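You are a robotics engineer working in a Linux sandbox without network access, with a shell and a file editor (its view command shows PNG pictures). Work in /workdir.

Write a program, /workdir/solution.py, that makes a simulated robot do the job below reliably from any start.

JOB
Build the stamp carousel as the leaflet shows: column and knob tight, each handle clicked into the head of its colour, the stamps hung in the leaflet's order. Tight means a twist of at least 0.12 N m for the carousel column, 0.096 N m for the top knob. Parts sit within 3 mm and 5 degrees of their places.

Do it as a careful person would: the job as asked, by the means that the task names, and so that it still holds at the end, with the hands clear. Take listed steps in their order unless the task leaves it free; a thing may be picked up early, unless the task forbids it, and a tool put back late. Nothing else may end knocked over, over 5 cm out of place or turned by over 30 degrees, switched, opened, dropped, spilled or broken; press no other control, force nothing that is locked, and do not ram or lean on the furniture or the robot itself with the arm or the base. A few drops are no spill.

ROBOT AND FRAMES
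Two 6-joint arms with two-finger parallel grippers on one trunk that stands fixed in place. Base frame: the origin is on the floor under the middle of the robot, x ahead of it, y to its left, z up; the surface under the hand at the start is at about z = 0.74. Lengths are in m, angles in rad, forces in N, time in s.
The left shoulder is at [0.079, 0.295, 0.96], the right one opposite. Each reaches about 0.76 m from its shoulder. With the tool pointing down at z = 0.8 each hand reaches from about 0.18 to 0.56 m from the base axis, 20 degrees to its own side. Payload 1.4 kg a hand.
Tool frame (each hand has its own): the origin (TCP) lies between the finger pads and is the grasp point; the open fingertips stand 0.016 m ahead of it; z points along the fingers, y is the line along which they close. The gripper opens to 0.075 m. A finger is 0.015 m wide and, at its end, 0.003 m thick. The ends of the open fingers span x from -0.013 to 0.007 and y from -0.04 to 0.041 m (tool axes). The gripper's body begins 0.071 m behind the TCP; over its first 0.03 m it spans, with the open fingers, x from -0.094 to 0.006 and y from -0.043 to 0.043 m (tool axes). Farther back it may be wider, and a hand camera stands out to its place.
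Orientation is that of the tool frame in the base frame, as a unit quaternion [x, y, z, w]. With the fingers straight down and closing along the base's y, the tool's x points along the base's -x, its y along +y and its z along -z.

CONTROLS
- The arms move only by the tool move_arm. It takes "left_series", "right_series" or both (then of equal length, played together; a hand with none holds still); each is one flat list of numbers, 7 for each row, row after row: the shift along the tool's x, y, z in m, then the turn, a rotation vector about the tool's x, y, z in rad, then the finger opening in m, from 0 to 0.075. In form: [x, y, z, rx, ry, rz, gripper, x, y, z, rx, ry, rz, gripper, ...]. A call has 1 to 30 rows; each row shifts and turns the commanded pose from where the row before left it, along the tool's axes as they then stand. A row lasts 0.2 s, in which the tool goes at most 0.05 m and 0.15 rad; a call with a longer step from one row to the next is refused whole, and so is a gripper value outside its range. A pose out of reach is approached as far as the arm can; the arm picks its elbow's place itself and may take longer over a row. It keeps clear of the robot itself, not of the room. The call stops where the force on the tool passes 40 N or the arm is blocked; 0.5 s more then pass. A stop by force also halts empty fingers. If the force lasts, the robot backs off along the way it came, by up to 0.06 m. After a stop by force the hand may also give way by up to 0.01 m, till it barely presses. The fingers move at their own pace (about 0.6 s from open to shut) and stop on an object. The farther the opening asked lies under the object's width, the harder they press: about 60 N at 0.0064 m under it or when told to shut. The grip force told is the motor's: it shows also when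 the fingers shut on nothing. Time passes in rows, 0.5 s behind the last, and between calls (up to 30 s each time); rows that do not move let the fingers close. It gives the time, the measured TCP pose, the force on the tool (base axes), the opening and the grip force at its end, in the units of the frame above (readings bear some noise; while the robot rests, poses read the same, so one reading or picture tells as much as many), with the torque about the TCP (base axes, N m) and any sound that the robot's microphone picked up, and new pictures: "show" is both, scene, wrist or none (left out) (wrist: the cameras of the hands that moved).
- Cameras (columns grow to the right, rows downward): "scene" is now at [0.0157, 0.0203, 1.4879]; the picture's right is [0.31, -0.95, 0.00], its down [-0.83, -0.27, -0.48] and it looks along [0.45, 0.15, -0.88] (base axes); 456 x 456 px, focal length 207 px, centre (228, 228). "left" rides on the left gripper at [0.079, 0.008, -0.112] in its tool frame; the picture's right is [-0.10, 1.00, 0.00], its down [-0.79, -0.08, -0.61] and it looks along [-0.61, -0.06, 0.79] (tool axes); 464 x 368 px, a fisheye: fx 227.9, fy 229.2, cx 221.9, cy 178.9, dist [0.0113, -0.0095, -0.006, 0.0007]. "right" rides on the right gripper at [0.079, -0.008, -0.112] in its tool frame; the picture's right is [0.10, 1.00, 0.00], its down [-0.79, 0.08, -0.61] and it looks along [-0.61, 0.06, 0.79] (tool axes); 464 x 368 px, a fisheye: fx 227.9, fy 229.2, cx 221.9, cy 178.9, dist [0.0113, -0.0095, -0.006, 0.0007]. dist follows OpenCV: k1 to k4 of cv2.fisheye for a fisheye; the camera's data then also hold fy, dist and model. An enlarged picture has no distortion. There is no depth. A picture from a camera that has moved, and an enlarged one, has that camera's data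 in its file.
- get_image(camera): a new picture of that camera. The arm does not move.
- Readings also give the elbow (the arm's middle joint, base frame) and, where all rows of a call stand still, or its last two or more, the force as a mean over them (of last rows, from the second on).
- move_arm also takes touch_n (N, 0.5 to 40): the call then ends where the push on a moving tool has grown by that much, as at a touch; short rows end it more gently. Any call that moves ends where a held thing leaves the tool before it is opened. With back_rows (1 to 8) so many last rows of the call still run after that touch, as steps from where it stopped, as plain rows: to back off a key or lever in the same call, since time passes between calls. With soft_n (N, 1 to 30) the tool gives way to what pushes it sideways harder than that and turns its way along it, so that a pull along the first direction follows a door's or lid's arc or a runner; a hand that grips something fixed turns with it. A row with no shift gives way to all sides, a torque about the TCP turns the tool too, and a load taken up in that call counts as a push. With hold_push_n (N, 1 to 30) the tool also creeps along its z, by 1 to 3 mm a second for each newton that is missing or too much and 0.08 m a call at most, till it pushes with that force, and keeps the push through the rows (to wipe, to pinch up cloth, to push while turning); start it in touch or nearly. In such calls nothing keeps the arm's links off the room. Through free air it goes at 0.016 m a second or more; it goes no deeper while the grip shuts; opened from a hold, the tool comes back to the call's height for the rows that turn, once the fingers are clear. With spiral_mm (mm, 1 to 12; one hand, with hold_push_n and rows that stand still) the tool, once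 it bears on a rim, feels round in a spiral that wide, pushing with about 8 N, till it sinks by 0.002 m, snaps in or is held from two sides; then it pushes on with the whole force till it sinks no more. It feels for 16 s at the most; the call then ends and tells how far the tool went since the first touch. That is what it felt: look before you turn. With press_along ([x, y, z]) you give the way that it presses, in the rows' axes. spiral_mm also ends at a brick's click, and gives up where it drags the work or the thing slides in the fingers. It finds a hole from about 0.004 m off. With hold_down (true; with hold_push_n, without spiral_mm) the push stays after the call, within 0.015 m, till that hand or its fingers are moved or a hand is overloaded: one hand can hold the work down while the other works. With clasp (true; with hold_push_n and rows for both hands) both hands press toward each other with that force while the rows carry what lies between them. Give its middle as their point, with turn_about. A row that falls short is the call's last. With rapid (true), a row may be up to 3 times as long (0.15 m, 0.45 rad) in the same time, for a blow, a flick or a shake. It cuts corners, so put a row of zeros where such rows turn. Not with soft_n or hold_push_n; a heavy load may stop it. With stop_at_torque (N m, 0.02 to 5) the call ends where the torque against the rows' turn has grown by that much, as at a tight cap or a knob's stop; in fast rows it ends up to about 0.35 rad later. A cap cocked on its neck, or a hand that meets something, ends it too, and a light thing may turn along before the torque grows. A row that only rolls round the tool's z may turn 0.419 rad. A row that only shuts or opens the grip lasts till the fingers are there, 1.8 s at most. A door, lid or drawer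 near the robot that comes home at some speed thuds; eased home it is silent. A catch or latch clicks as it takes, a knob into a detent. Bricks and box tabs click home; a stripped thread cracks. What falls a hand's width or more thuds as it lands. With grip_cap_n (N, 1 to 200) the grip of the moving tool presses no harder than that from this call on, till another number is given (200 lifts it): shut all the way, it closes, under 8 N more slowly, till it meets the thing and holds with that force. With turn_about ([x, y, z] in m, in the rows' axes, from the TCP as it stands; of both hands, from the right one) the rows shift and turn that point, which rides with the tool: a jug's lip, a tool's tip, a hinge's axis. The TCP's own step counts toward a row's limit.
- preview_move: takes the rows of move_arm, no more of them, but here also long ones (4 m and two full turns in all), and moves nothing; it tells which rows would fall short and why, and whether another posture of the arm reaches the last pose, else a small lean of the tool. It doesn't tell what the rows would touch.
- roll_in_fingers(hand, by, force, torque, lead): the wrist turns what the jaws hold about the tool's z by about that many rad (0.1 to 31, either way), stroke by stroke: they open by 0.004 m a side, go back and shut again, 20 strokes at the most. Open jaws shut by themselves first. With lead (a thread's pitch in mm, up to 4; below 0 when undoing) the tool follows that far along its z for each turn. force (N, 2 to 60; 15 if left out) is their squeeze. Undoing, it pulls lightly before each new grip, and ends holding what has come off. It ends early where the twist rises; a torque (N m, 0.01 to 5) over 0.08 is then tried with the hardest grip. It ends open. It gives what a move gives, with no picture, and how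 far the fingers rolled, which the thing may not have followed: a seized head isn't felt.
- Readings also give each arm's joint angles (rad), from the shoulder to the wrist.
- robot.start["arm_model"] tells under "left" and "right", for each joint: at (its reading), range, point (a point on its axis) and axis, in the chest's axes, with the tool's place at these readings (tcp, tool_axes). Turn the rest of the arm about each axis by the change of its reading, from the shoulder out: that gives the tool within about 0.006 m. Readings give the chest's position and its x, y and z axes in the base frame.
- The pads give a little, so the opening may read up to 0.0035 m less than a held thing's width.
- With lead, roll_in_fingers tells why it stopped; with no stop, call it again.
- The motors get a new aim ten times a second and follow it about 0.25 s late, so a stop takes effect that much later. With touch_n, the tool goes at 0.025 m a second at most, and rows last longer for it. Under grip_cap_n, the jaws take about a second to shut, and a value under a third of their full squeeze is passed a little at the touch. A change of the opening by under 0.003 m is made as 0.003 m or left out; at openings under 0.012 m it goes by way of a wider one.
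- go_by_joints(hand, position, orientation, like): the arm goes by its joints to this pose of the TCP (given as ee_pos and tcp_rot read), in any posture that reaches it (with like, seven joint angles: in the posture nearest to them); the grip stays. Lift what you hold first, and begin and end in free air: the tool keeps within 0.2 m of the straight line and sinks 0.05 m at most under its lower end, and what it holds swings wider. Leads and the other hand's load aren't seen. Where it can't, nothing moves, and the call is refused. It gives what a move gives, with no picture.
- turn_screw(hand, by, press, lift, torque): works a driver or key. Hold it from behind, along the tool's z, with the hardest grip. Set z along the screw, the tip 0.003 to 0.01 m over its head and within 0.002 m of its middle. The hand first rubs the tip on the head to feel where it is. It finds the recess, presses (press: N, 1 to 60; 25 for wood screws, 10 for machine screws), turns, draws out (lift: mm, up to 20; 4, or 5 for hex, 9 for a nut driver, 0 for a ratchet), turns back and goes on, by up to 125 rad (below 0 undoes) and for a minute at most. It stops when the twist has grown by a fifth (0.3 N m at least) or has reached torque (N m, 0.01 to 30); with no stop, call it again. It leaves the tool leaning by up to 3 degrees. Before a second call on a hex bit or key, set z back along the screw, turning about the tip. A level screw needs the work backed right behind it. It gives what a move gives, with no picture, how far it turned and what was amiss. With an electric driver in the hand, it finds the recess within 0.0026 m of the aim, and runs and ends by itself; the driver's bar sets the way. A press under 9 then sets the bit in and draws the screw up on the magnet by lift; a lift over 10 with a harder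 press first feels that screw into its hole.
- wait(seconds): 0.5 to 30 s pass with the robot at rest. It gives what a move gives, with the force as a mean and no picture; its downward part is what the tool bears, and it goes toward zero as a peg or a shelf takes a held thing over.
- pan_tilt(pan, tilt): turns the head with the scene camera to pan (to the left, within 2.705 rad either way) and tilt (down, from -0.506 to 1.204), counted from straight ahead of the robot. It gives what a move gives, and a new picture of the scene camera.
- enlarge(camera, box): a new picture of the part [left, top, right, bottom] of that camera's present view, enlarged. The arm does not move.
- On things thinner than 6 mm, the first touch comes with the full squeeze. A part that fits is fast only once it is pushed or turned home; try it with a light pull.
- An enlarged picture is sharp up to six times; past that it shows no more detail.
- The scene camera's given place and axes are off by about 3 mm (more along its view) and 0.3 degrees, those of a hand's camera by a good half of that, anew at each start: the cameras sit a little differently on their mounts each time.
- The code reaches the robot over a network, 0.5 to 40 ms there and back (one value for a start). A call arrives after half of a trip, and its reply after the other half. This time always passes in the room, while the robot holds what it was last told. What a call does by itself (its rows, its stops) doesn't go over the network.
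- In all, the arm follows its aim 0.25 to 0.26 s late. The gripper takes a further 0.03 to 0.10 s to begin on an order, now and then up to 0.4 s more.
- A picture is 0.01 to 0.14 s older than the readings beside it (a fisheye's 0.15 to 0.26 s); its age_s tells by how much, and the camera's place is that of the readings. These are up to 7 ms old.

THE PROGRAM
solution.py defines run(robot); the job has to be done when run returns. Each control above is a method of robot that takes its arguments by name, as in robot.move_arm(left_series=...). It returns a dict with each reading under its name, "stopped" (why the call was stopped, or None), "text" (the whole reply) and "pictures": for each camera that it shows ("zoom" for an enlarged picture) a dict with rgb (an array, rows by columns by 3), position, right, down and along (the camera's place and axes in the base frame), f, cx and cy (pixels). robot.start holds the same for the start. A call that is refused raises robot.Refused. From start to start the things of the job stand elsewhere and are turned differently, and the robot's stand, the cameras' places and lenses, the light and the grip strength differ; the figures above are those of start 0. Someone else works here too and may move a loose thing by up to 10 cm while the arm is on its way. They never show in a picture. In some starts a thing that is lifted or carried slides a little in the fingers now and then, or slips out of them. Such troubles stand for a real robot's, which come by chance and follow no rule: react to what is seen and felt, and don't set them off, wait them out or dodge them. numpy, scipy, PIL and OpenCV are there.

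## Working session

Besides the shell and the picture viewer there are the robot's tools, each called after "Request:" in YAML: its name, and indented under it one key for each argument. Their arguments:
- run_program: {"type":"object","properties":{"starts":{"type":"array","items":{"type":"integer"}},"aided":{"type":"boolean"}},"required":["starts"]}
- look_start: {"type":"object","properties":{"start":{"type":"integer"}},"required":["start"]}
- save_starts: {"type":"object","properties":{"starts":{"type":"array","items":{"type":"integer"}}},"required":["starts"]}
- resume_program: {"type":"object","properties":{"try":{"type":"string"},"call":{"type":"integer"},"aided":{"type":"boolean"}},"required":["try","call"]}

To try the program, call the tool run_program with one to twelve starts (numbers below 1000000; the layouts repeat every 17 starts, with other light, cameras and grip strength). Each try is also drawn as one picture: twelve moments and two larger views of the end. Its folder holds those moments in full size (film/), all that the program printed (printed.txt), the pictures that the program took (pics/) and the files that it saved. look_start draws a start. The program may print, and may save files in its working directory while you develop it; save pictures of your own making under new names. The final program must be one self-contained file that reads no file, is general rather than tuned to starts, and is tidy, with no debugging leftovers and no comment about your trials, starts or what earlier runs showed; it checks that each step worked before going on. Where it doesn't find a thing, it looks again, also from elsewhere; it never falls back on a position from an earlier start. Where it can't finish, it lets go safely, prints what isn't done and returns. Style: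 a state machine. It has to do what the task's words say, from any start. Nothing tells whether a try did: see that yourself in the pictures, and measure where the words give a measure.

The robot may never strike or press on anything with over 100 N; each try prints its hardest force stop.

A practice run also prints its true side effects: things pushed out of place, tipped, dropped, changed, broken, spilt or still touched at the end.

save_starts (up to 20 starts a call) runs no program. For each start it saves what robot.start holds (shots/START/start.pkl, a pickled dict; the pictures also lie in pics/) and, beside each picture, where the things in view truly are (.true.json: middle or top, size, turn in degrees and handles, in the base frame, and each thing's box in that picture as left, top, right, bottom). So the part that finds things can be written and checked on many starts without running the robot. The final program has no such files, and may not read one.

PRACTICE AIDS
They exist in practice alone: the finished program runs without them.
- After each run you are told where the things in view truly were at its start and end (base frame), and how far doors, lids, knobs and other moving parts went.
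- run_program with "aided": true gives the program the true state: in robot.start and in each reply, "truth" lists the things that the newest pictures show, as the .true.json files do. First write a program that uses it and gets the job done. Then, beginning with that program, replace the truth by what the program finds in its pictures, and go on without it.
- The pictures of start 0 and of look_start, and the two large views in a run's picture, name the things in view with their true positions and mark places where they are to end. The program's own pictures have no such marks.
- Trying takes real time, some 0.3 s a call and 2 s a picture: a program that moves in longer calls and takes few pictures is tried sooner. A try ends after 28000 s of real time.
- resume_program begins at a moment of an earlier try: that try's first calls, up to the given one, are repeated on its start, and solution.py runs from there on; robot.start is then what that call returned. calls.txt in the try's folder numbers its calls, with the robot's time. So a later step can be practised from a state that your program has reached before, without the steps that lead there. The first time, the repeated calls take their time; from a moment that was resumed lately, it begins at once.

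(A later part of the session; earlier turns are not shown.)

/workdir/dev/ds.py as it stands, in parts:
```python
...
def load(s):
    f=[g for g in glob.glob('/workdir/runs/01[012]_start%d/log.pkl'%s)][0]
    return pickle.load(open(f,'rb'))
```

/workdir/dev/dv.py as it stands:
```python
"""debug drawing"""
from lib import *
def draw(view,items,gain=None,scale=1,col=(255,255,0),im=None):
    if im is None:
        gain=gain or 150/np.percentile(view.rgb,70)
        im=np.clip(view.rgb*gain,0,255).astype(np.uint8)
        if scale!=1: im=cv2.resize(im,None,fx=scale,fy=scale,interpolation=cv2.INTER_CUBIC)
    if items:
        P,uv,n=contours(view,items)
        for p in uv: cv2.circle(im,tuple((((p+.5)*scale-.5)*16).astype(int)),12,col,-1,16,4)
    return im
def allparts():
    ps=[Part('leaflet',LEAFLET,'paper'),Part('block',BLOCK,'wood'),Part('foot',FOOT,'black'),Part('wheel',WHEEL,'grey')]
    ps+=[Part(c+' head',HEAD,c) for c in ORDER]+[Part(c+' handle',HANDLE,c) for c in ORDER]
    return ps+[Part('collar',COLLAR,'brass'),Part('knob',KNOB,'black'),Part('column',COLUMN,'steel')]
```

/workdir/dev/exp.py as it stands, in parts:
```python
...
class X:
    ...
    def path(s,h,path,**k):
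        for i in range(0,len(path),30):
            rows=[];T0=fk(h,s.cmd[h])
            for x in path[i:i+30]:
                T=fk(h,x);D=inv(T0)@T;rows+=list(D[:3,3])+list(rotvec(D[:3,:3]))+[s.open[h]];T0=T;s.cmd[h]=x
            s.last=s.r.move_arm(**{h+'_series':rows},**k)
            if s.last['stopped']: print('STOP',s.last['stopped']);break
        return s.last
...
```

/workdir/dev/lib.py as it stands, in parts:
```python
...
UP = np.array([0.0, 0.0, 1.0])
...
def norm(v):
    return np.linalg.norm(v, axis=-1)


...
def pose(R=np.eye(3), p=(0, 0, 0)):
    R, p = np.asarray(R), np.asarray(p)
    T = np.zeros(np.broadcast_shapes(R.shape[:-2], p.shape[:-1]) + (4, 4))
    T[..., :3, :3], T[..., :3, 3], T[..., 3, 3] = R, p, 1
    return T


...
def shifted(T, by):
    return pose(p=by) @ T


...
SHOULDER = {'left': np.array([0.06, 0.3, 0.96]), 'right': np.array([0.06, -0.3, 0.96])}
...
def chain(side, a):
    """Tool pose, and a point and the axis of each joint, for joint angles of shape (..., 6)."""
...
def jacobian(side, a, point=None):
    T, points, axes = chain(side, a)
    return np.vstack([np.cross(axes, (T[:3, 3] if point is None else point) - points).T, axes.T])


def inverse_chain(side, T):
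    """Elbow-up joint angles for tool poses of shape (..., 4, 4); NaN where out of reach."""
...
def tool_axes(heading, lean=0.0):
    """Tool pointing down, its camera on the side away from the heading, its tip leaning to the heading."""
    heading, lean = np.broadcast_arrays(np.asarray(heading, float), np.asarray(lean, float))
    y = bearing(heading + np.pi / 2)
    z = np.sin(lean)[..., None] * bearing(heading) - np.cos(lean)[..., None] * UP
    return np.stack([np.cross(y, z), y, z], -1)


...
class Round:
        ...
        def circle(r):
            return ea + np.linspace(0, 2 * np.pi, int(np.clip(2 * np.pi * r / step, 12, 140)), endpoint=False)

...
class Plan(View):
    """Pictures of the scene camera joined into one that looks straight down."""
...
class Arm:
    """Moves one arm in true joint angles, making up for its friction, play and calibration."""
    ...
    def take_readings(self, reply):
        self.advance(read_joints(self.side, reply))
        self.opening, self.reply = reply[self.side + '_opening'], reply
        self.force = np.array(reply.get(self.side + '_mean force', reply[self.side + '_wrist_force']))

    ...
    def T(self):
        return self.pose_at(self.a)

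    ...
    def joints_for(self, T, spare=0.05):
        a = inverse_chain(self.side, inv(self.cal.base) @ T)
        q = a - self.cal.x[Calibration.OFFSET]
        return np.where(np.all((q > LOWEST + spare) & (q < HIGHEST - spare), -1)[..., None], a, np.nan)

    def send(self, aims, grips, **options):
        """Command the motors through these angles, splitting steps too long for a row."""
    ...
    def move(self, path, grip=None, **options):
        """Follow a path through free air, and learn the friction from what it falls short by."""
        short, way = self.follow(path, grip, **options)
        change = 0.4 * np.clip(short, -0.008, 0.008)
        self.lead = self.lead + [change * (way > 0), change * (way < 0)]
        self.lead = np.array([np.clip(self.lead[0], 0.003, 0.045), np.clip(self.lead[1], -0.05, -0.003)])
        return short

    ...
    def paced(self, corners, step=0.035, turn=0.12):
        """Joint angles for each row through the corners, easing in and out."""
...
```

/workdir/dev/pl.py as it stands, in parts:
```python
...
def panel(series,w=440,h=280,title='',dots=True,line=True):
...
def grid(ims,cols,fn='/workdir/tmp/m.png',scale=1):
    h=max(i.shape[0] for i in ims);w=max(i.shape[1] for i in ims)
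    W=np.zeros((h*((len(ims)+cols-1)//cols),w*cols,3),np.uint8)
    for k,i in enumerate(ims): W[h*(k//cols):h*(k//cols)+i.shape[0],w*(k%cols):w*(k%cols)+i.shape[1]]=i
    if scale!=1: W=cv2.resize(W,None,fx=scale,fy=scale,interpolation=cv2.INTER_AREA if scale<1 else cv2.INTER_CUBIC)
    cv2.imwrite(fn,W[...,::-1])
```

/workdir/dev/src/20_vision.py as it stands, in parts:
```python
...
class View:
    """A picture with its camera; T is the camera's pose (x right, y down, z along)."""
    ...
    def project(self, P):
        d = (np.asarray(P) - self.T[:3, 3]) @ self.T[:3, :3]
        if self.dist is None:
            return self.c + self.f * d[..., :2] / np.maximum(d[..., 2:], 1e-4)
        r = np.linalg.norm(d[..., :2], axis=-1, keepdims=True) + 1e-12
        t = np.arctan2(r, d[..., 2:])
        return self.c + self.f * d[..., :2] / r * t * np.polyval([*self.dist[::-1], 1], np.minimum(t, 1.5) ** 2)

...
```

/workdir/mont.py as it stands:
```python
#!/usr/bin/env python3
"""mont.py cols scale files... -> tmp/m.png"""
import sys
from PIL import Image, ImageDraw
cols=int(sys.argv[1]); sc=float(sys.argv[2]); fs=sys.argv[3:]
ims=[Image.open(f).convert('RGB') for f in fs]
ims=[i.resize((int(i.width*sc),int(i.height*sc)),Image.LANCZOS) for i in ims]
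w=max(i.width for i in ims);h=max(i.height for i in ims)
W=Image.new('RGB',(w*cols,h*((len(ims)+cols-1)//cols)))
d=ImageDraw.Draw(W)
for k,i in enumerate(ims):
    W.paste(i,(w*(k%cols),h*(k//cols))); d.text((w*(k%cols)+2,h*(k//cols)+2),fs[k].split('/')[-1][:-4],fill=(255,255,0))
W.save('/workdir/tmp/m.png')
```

View /workdir/start0/pics/000_scene.png

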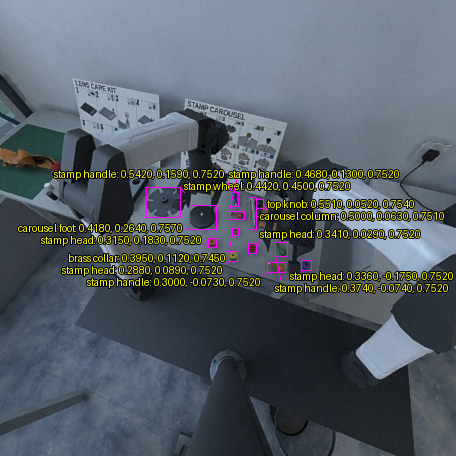

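```bash
cd /workdir/dev; cat > lay.py <<'EOF'
from dv import *; from ds import *; from pl import *
import sys
ims=[]
for s in map(int,sys.argv[1:]):
    L=load(s); P=Plan([View(p) for p in L if p['tag'] in('wide','map','leaflet')])
    im=draw(P,[])
    for h in SHOULDER:
        c=P.project(SHOULDER[h]*[1,1,0]+.75*UP)
        for r in (.3,.45,.6): cv2.circle(im,tuple(c.astype(int)),int(r*1000),(255,255,255) if h=='left' else (255,255,0),1,16)
    im=im[200:860,20:1080].copy();cv2.putText(im,str(s),(10,50),0,1.6,(255,0,0),3)
    ims.append(im)
grid(ims,3,scale=.55)
EOF
OMP_NUM_THREADS=1 python3 lay.py 0 1 2 3 4 5 6 7 8; cp ../tmp/m.png ../tmp/lay0.png; OMP_NUM_THREADS=1 python3 lay.py 9 10 11 12 13 14 15 16; cp ../tmp/m.png ../tmp/lay1.png
```

```text
(no output)
```

View /workdir/tmp/lay0.png

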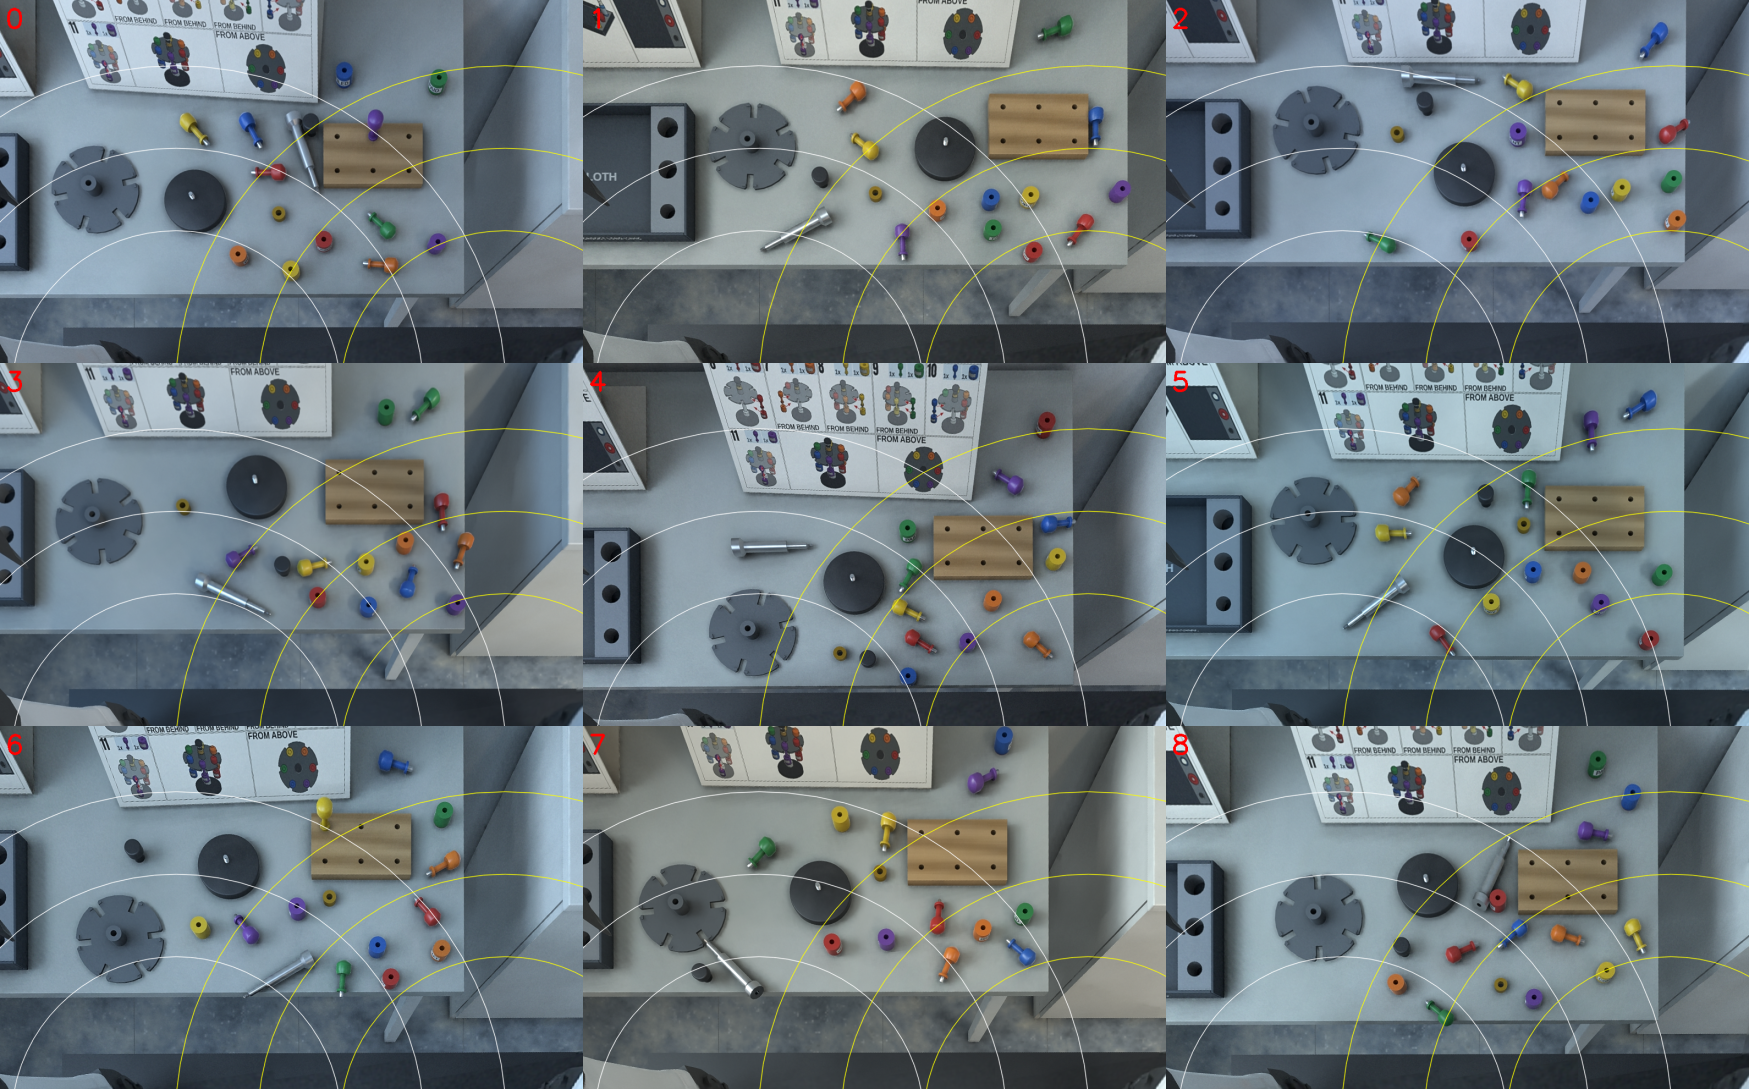

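View /workdir/tmp/lay1.png

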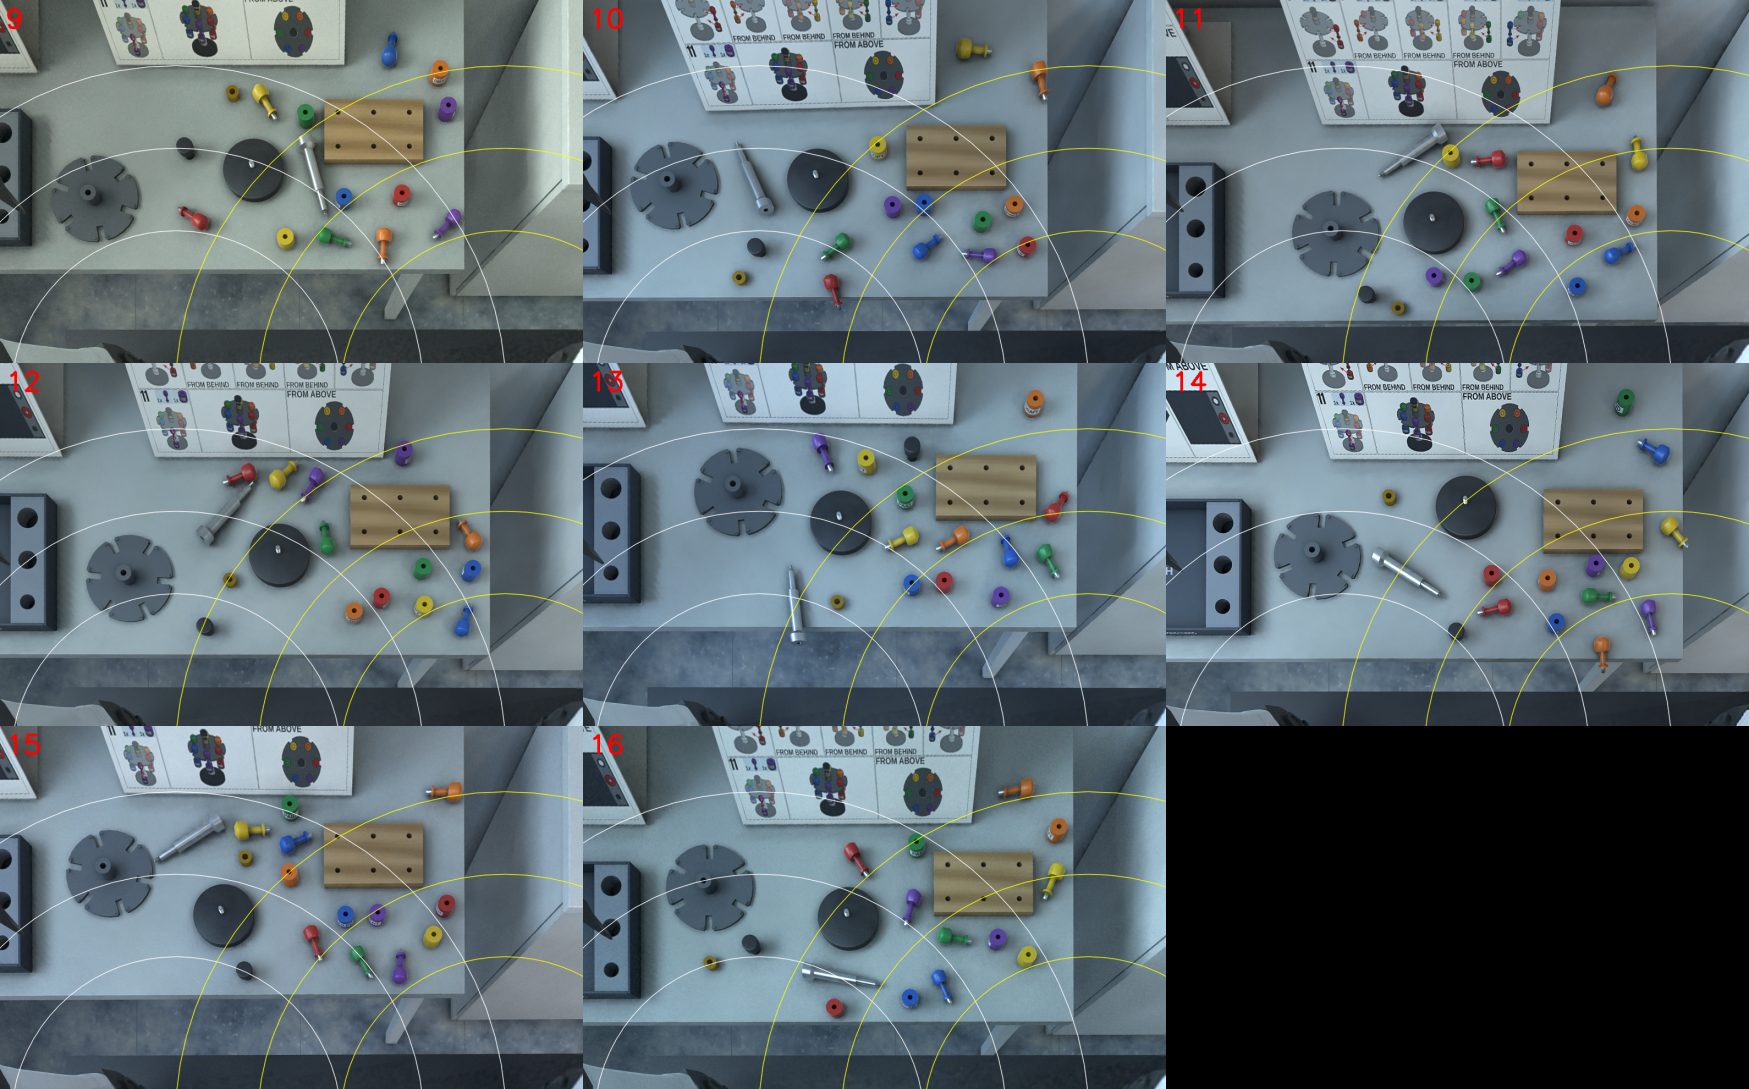

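```bash
cd /workdir; ls tmp | head -80; ls runs/002_start0 runs/002_start0/pics | head -40
```

```text
a.txt
b.txt
cal_0.pkl
cal_1.pkl
cal_10.pkl
cal_11.pkl
cal_12.pkl
cal_13.pkl
cal_14.pkl
cal_15.pkl
cal_16.pkl
cal_2.pkl
cal_3.pkl
cal_4.pkl
cal_5.pkl
cal_6.pkl
cal_7.pkl
cal_8.pkl
cal_9.pkl
colb.pkl
det.txt
init.pkl
lay0.png
lay1.png
loc1.pkl
m.png
m1.png
m2.png
map1.pkl
map_0.pkl
map_1.pkl
map_10.pkl
map_11.pkl
map_12.pkl
map_13.pkl
map_14.pkl
map_15.pkl
map_16.pkl
map_2.pkl
map_3.pkl
map_4.pkl
map_5.pkl
map_6.pkl
map_7.pkl
map_8.pkl
map_9.pkl
runs/002_start0:
calls.txt
film
film.png
pics
printed.txt
solution.py

runs/002_start0/pics:
000_left.json
000_left.png
000_right.json
000_right.png
000_scene.json
000_scene.png
001_zoom.json
001_zoom.png
002_zoom.json
002_zoom.png
003_zoom.json
003_zoom.png
```

```bash
cd /workdir; ls runs/001_start0/pics runs/003_start1/pics | head -60; python3 mont.py 3 1.3 runs/002_start0/pics/00[1-3]_zoom.png
```

```text
runs/003_start1/pics:
000_left.json
000_left.png
000_right.json
000_right.png
000_scene.json
000_scene.png
001_zoom.json
001_zoom.png
002_zoom.json
002_zoom.png
003_zoom.json
003_zoom.png
004_zoom.json
004_zoom.png
005_zoom.json
005_zoom.png
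006_zoom.json
006_zoom.png
007_zoom.json
007_zoom.png
008_zoom.json
008_zoom.png
009_zoom.json
009_zoom.png
010_zoom.json
010_zoom.pngls: cannot access 'runs/001_start0/pics': No such file or directory
```

```bash
cd /workdir; python3 mont.py 4 0.9 runs/003_start1/pics/0*_zoom.png
```

```text
(no output)
```

View /workdir/tmp/m.png

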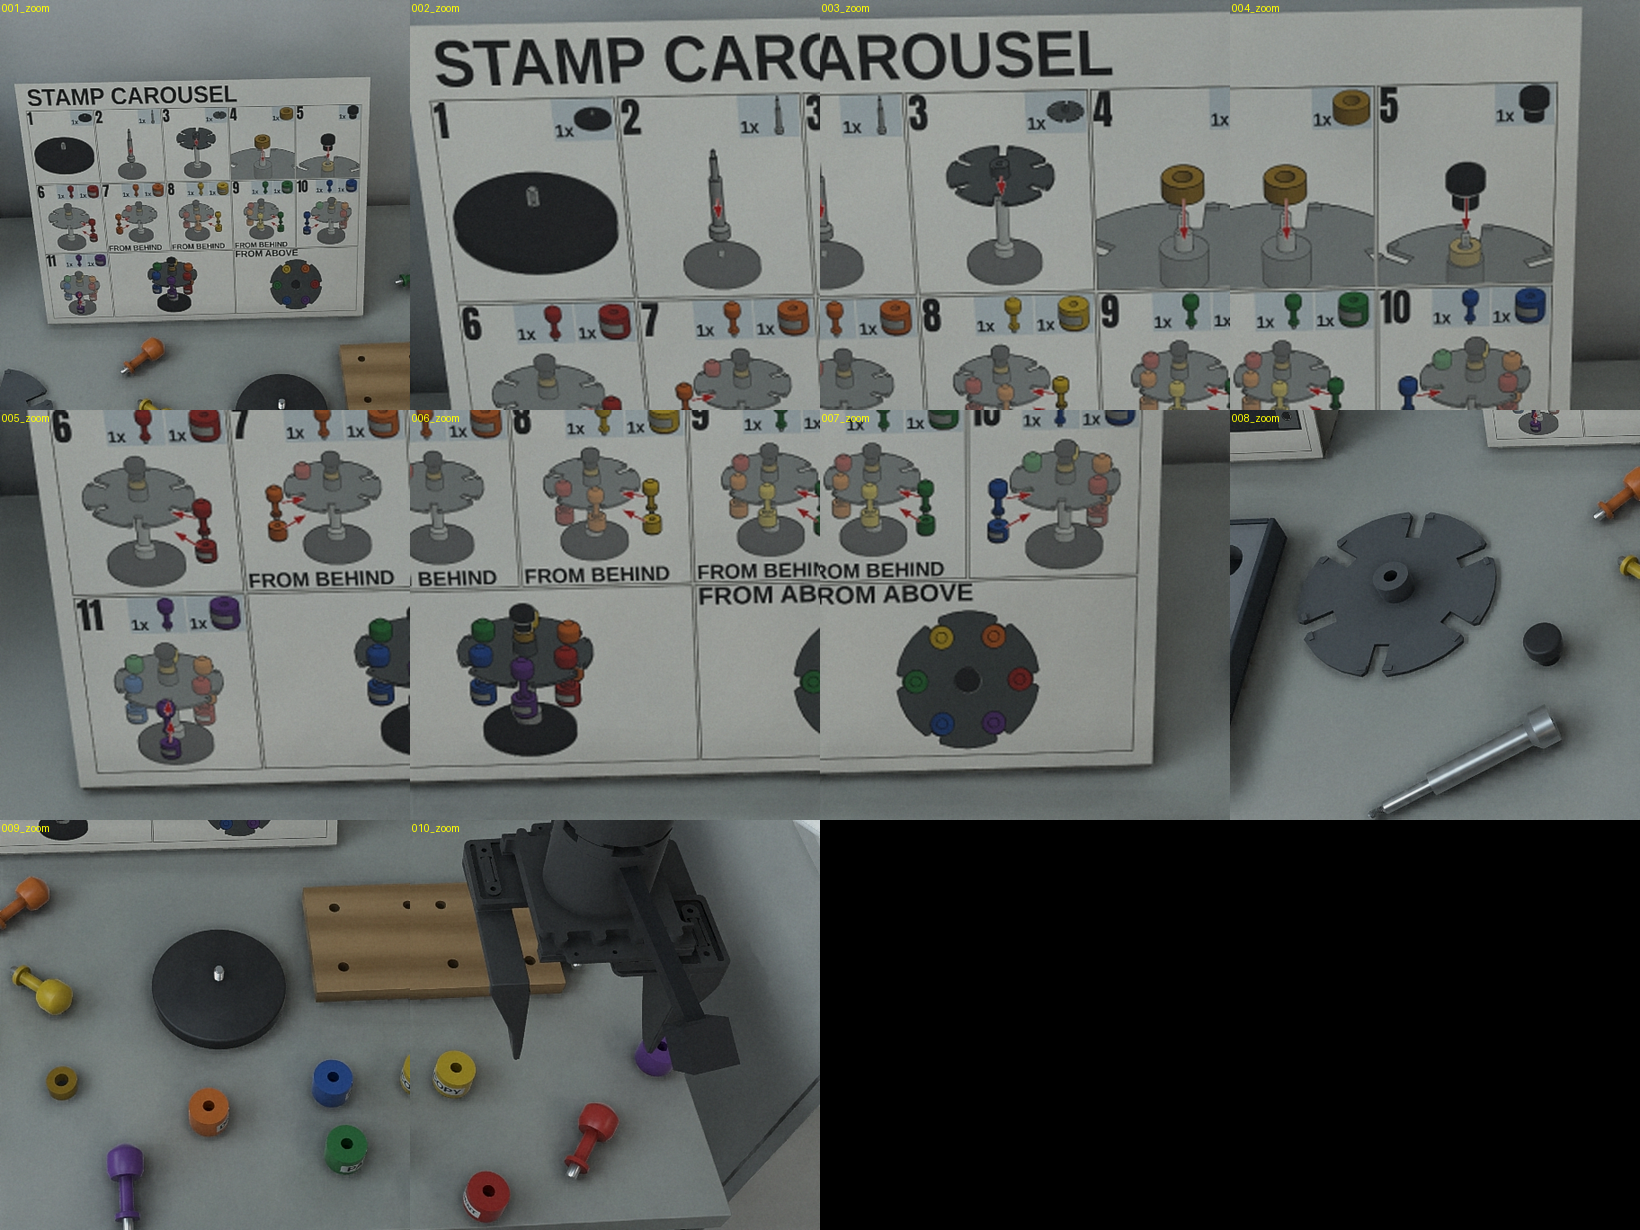

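```bash
cd /workdir; cat > solution.py <<'EOF'
import sys; sys.path.insert(0,'/workdir/dev')
from lib import *
import pickle,time
np.set_printoptions(precision=1,suppress=True,linewidth=170)
def run(robot):
    A=Arm(robot,'left');log=[]
    def rec(tag):
        r=A.reply;log.append(dict(tag=tag,aim=A.aim.copy(),q=A.q.copy(),F=A.force,M=np.array(r['left_ft_torque']),clock=r['clock']))
    try:
        for lean,hd in ((0,0),(.6,0),(.5,-1.2)):
            R=tool_axes(hd,lean);P=np.array([.37,.30,.74])
            A.move(A.paced([A.joints_for(pose(R,P+.07*UP))]),grip=0.0)
            A.move(A.paced([A.joints_for(pose(R,P+.005*UP))],step=.015));rec('free')
            a0=A.aim.copy();T0=chain('left',a0)[0]
            for d in (.01,.02,.03,.04,.05,.06,.075,.09):
                a=inverse_chain('left',shifted(T0,-d*UP));t=time.time()
                A.take_readings(A.send([a]*4,[0.]*4));rec('press')
                print(d,A.force,(A.T[:3,3]-P)*1000,(A.aim-A.q)*1000,'%.1f'%(time.time()-t))
                if norm(A.force)>26: break
            A.take_readings(A.send([a0]*2,[0.]*2))
            A.move(A.paced([A.joints_for(pose(R,P+.07*UP))]))
        print(A.reply['text'])
    finally: pickle.dump(log,open('log.pkl','wb'))
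EOF
python3 - <<'EOF'
import pickle,numpy as np
for s in (0,3,9): print(s,[(n,np.round(T[:2,3],2).tolist()) for n,T in pickle.load(open('/workdir/tmp/map_%d.pkl'%s,'rb')) if n in('wheel','foot','column','collar','knob')])
EOF
```

```text
0 [('foot', [0.42, 0.27]), ('wheel', [0.44, 0.45]), ('collar', [0.39, 0.11]), ('knob', [0.55, 0.05]), ('column', [0.57, 0.09])]
3 [('foot', [0.56, 0.15]), ('wheel', [0.5, 0.45]), ('collar', [0.52, 0.29]), ('knob', [0.41, 0.1]), ('column', [0.38, 0.26])]
9 [('foot', [0.47, 0.16]), ('wheel', [0.42, 0.45]), ('collar', [0.61, 0.2]), ('knob', [0.51, 0.28]), ('column', [0.52, 0.07])]
```

```bash
cd /workdir; head -12 solution.py; python3 - <<'EOF'
import pickle,numpy as np
for s in (15,): print(s,[(n,np.round(T[:2,3],2).tolist()) for n,T in pickle.load(open('/workdir/tmp/map_%d.pkl'%s,'rb')) if n in('wheel','foot','column','collar','knob')])
EOF
```

```text
import sys; sys.path.insert(0,'/workdir/dev')
from lib import *
import pickle,time
np.set_printoptions(precision=1,suppress=True,linewidth=170)
def run(robot):
    A=Arm(robot,'left');log=[]
    def rec(tag):
        r=A.reply;log.append(dict(tag=tag,aim=A.aim.copy(),q=A.q.copy(),F=A.force,M=np.array(r['left_ft_torque']),clock=r['clock']))
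    try:
        for lean,hd in ((0,0),(.6,0),(.5,-1.2)):
            R=tool_axes(hd,lean);P=np.array([.37,.30,.74])
            A.move(A.paced([A.joints_for(pose(R,P+.07*UP))]),grip=0.0)
15 [('foot', [0.44, 0.21]), ('wheel', [0.52, 0.43]), ('collar', [0.54, 0.17]), ('knob', [0.33, 0.17]), ('column', [0.61, 0.22])]
```

Request:
run_program:
  starts: [15]

```text
start 15: the program crashed; ended at 18 s after 11 calls; force stops 1, the hardest at 40 N; side effects: none; picture: runs/013_start15/film.png
truly, at the start (base frame, m): carousel foot middle [0.442, 0.214, 0.757], turned 156.0 degrees; stamp wheel middle [0.524, 0.427, 0.752], turned -101.0 degrees; brass collar middle [0.548, 0.174, 0.745], turned 94.0 degrees; stamp head middle [0.454, -0.19, 0.752], turned -175.0 degrees; stamp head middle [0.512, 0.093, 0.752], turned 135.0 degrees; stamp head middle [0.398, -0.167, 0.752], turned 105.0 degrees; stamp head middle [0.634, 0.091, 0.752], turned -92.0 degrees; stamp head middle [0.435, -0.009, 0.752], turned -90.0 degrees; stamp head middle [0.438, -0.067, 0.752], turned -129.0 degrees; carousel column middle [0.579, 0.281, 0.751], turned 54.0 degrees; top knob middle [0.336, 0.174, 0.754], turned -95.0 degrees; stamp handle middle [0.388, 0.047, 0.752], turned -160.0 degrees; stamp handle middle [0.664, -0.189, 0.752], turned 83.0 degrees; stamp handle middle [0.596, 0.161, 0.752], turned -83.0 degrees; stamp handle middle [0.353, -0.04, 0.752], turned -147.0 degrees; stamp handle middle [0.576, 0.08, 0.752], turned -63.0 degrees
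truly, at the end (base frame, m): carousel foot middle [0.442, 0.214, 0.757], turned 156.0 degrees; stamp wheel middle [0.524, 0.427, 0.752], turned -101.0 degrees; brass collar middle [0.548, 0.174, 0.745], turned 94.0 degrees; stamp head middle [0.454, -0.19, 0.752], turned -175.0 degrees; stamp head middle [0.512, 0.093, 0.752], turned 135.0 degrees; stamp head middle [0.398, -0.167, 0.752], turned 105.0 degrees; stamp head middle [0.634, 0.091, 0.752], turned -92.0 degrees; stamp head middle [0.435, -0.009, 0.752], turned -90.0 degrees; stamp head middle [0.438, -0.067, 0.752], turned -129.0 degrees; carousel column middle [0.579, 0.281, 0.751], turned 54.0 degrees; top knob middle [0.336, 0.174, 0.754], turned -95.0 degrees; stamp handle middle [0.388, 0.047, 0.752], turned -160.0 degrees; stamp handle middle [0.664, -0.189, 0.752], turned 83.0 degrees; stamp handle middle [0.596, 0.161, 0.752], turned -83.0 degrees; stamp handle middle [0.353, -0.04, 0.752], turned -147.0 degrees; stamp handle middle [0.576, 0.08, 0.752], turned -63.0 degrees
0.01 [-1.5 -0.6 11.6] [-2.   0.1 14.1] [ -0.2  48.6   8.7 -75.3  -1.8   0.4] 0.9
0.02 [-4.5 -0.2 18.4] [-1.8  0.  13.9] [   0.6   75.4   10.6 -104.    -2.1    0.1] 1.1
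0.03 [-5.5 -0.  24.8] [-1.5  0.  13.3] [   0.1   99.5   17.1 -140.7   -2.2    0.4] 0.9
0.04 [-5.   0.3 31.4] [-1.2 -0.4 12.2] [   1.9  117.4   30.7 -184.2   -1.7   -0.7] 0.9
Traceback (most recent call last):
  File "solution.py", line 13, in run
    A.move(A.paced([A.joints_for(pose(R,P+.005*UP))],step=.015));rec('free')
    ~~~~~~^^^^^^^^^^^^^^^^^^^^^^^^^^^^^^^^^^^^^^^^^^^^^^^^^^^^^^
  File "/workdir/dev/lib.py", line 916, in move
    short, way = self.follow(path, grip, **options)
                 ~~~~~~~~~~~^^^^^^^^^^^^^^^^^^^^^^^
  File "/workdir/dev/lib.py", line 911, in follow
    self.take_readings(self.send(aims, [self.grip if grip is None else grip] * len(aims), **options))
                       ~~~~~~~~~^^^^^^^^^^^^^^^^^^^^^^^^^^^^^^^^^^^^^^^^^^^^^^^^^^^^^^^^^^^^^^^^^^^^
  File "/workdir/dev/lib.py", line 882, in send
    raise Setback('the %s arm stopped: %s' % (self.side, reply['stopped']))
lib.Setback: the left arm stopped: stopped in row 7 (left hand): the force on the tool passed its limit at 40 N (the readings are from after the stop); the commanded pose is now the measured one
```

```bash
cd /workdir/dev; cat > t2.py <<'EOF'
from lib import *
import pickle
np.set_printoptions(precision=2,suppress=True,linewidth=170)
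L=pickle.load(open('/workdir/runs/013_start15/log.pkl','rb'))
for r in L:
    tau=-jacobian('left',r['q']).T@np.r_[r['F'],r['M']]
    print(r['tag'],r['clock'],'d',(r['aim']-r['q'])*1000,'tau',tau,'K',tau/(r['aim']-r['q']))
EOF
python3 t2.py; cat ../runs/013_start15/calls.txt | cut -c1-150
```

```text
free 4.7 d [  0.29  22.61   5.34 -45.21  -1.64   0.12] tau [-0.02  2.16  1.83  0.43 -0.   -0.02] K [ -75.32   95.4   341.68   -9.59    2.33 -162.17]
press 6.0 d [ -0.17  48.56   8.71 -75.26  -1.76   0.38] tau [ 0.17  3.02  0.9  -0.89  0.05 -0.05] K [-1001.84    62.23   103.42    11.86   -25.88  -121.86]
press 7.4 d [   0.55   75.36   10.62 -104.03   -2.09    0.1 ] tau [ 0.05  4.53  0.69 -1.78  0.01 -0.03] K [  97.54   60.09   65.09   17.12   -5.67 -280.67]
press 8.7 d [   0.1    99.55   17.13 -140.74   -2.2     0.36] tau [ 0.02  6.22  1.13 -2.3  -0.05 -0.  ] K [148.67  62.49  66.15  16.35  24.39  -2.82]
press 10.1 d [   1.9   117.37   30.73 -184.18   -1.7    -0.67] tau [-0.07  8.23  2.13 -2.57 -0.04  0.03] K [-38.5   70.12  69.21  13.94  22.08 -37.37]
1 2.4 s move_arm
2 4.7 s move_arm
3 6.0 s move_arm
4 7.4 s move_arm
5 8.7 s move_arm
6 10.1 s move_arm
7 11.0 s move_arm
8 12.6 s move_arm
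9 14.9 s move_arm
10 16.8 s move_arm
11 17.6 s go_by_joints
```

```bash
cd /workdir
cat > solution.py <<'EOF'
import sys; sys.path.insert(0,'/workdir/dev')
from lib import *
import pickle,time
def run(robot):
    arms=[Arm(robot,h) for h in('left','right')];log=[];rng=np.random.default_rng(1)
    try:
      for A,s in zip(arms,(1,-1)):
        for lean,hd,P in ((0,-.3,(.4,.2,.88)),(.7,-.5,(.5,.2,.88))):
            a0=A.joints_for(pose(tool_axes(hd*s,lean),np.array(P)*[1,s,1]))
            A.move(A.paced([a0]))
            for k in range(45):
                way=np.where(rng.random(6)<.5+np.clip((a0-A.q)*15,-.4,.4),1,-1)
                lead=np.where(way>0,A.lead[0],A.lead[1])
                step=rng.choice([-3,-1,0,1,2,3,4,6,10,16],6)/1000
                q0=A.q.copy();aim=q0+way*step+lead;style=k%3
                rest=q0+way*np.maximum(step,0)+A.lead.mean(0)
                rows=[[aim,aim,rest],[aim,rest],[aim-way*.006,aim-way*.003,aim-way*.001,aim,aim,rest]][style]
                A.take_readings(A.send(rows,[.04]*len(rows)))
                log.append((s,lean,style,way,aim-q0,A.q-q0,q0))
    finally: pickle.dump(log,open('log.pkl','wb'))
EOF
```

```text
(no output)
```

Request:
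run_program:
  starts: [15]

```text
start 15: the program ran to its end; ended at 240 s after 184 calls; force stops 0; side effects: none; picture: runs/014_start15/film.png
truly, at the start (base frame, m): carousel foot middle [0.442, 0.214, 0.757], turned 156.0 degrees; stamp wheel middle [0.524, 0.427, 0.752], turned -101.0 degrees; brass collar middle [0.548, 0.174, 0.745], turned 94.0 degrees; stamp head middle [0.454, -0.19, 0.752], turned -175.0 degrees; stamp head middle [0.512, 0.093, 0.752], turned 135.0 degrees; stamp head middle [0.398, -0.167, 0.752], turned 105.0 degrees; stamp head middle [0.634, 0.091, 0.752], turned -92.0 degrees; stamp head middle [0.435, -0.009, 0.752], turned -90.0 degrees; stamp head middle [0.438, -0.067, 0.752], turned -129.0 degrees; carousel column middle [0.579, 0.281, 0.751], turned 54.0 degrees; top knob middle [0.336, 0.174, 0.754], turned -95.0 degrees; stamp handle middle [0.388, 0.047, 0.752], turned -160.0 degrees; stamp handle middle [0.664, -0.189, 0.752], turned 83.0 degrees; stamp handle middle [0.596, 0.161, 0.752], turned -83.0 degrees; stamp handle middle [0.353, -0.04, 0.752], turned -147.0 degrees; stamp handle middle [0.576, 0.08, 0.752], turned -63.0 degrees
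truly, at the end (base frame, m): carousel foot middle [0.442, 0.214, 0.757], turned 156.0 degrees; stamp wheel middle [0.524, 0.427, 0.752], turned -101.0 degrees; brass collar middle [0.548, 0.174, 0.745], turned 94.0 degrees; stamp head middle [0.454, -0.19, 0.752], turned -175.0 degrees; stamp head middle [0.512, 0.093, 0.752], turned 135.0 degrees; stamp head middle [0.398, -0.167, 0.752], turned 105.0 degrees; stamp head middle [0.634, 0.091, 0.752], turned -92.0 degrees; stamp head middle [0.435, -0.009, 0.752], turned -90.0 degrees; stamp head middle [0.438, -0.067, 0.752], turned -129.0 degrees; carousel column middle [0.579, 0.281, 0.751], turned 54.0 degrees; top knob middle [0.336, 0.174, 0.754], turned -95.0 degrees; stamp handle middle [0.388, 0.047, 0.752], turned -160.0 degrees; stamp handle middle [0.664, -0.189, 0.752], turned 83.0 degrees; stamp handle middle [0.596, 0.161, 0.752], turned -83.0 degrees; stamp handle middle [0.353, -0.04, 0.752], turned -147.0 degrees; stamp handle middle [0.576, 0.08, 0.752], turned -63.0 degrees
```

```bash
cd /workdir/dev; cat > t2.py <<'EOF'
from lib import *; from pl import *
import pickle,glob
L=pickle.load(open(sorted(glob.glob('/workdir/runs/*_start15/log.pkl'))[-1],'rb'))
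ims=[]
for s,lean in ((1,0),(-1,.7)):
  for j in range(6):
    ser=[]
    for st in range(3):
        R=[r for r in L if r[0]==s and r[1]==lean and r[2]==st]
        ser.append(([r[4][j]*1000 for r in R],[r[5][j]*1000 for r in R]))
    ims.append(panel(ser,title='J%d side %d lean %.1f'%(j+1,s,lean),line=False,w=520,h=300))
grid(ims,3)
EOF
python3 t2.py
```

```text
(no output)
```

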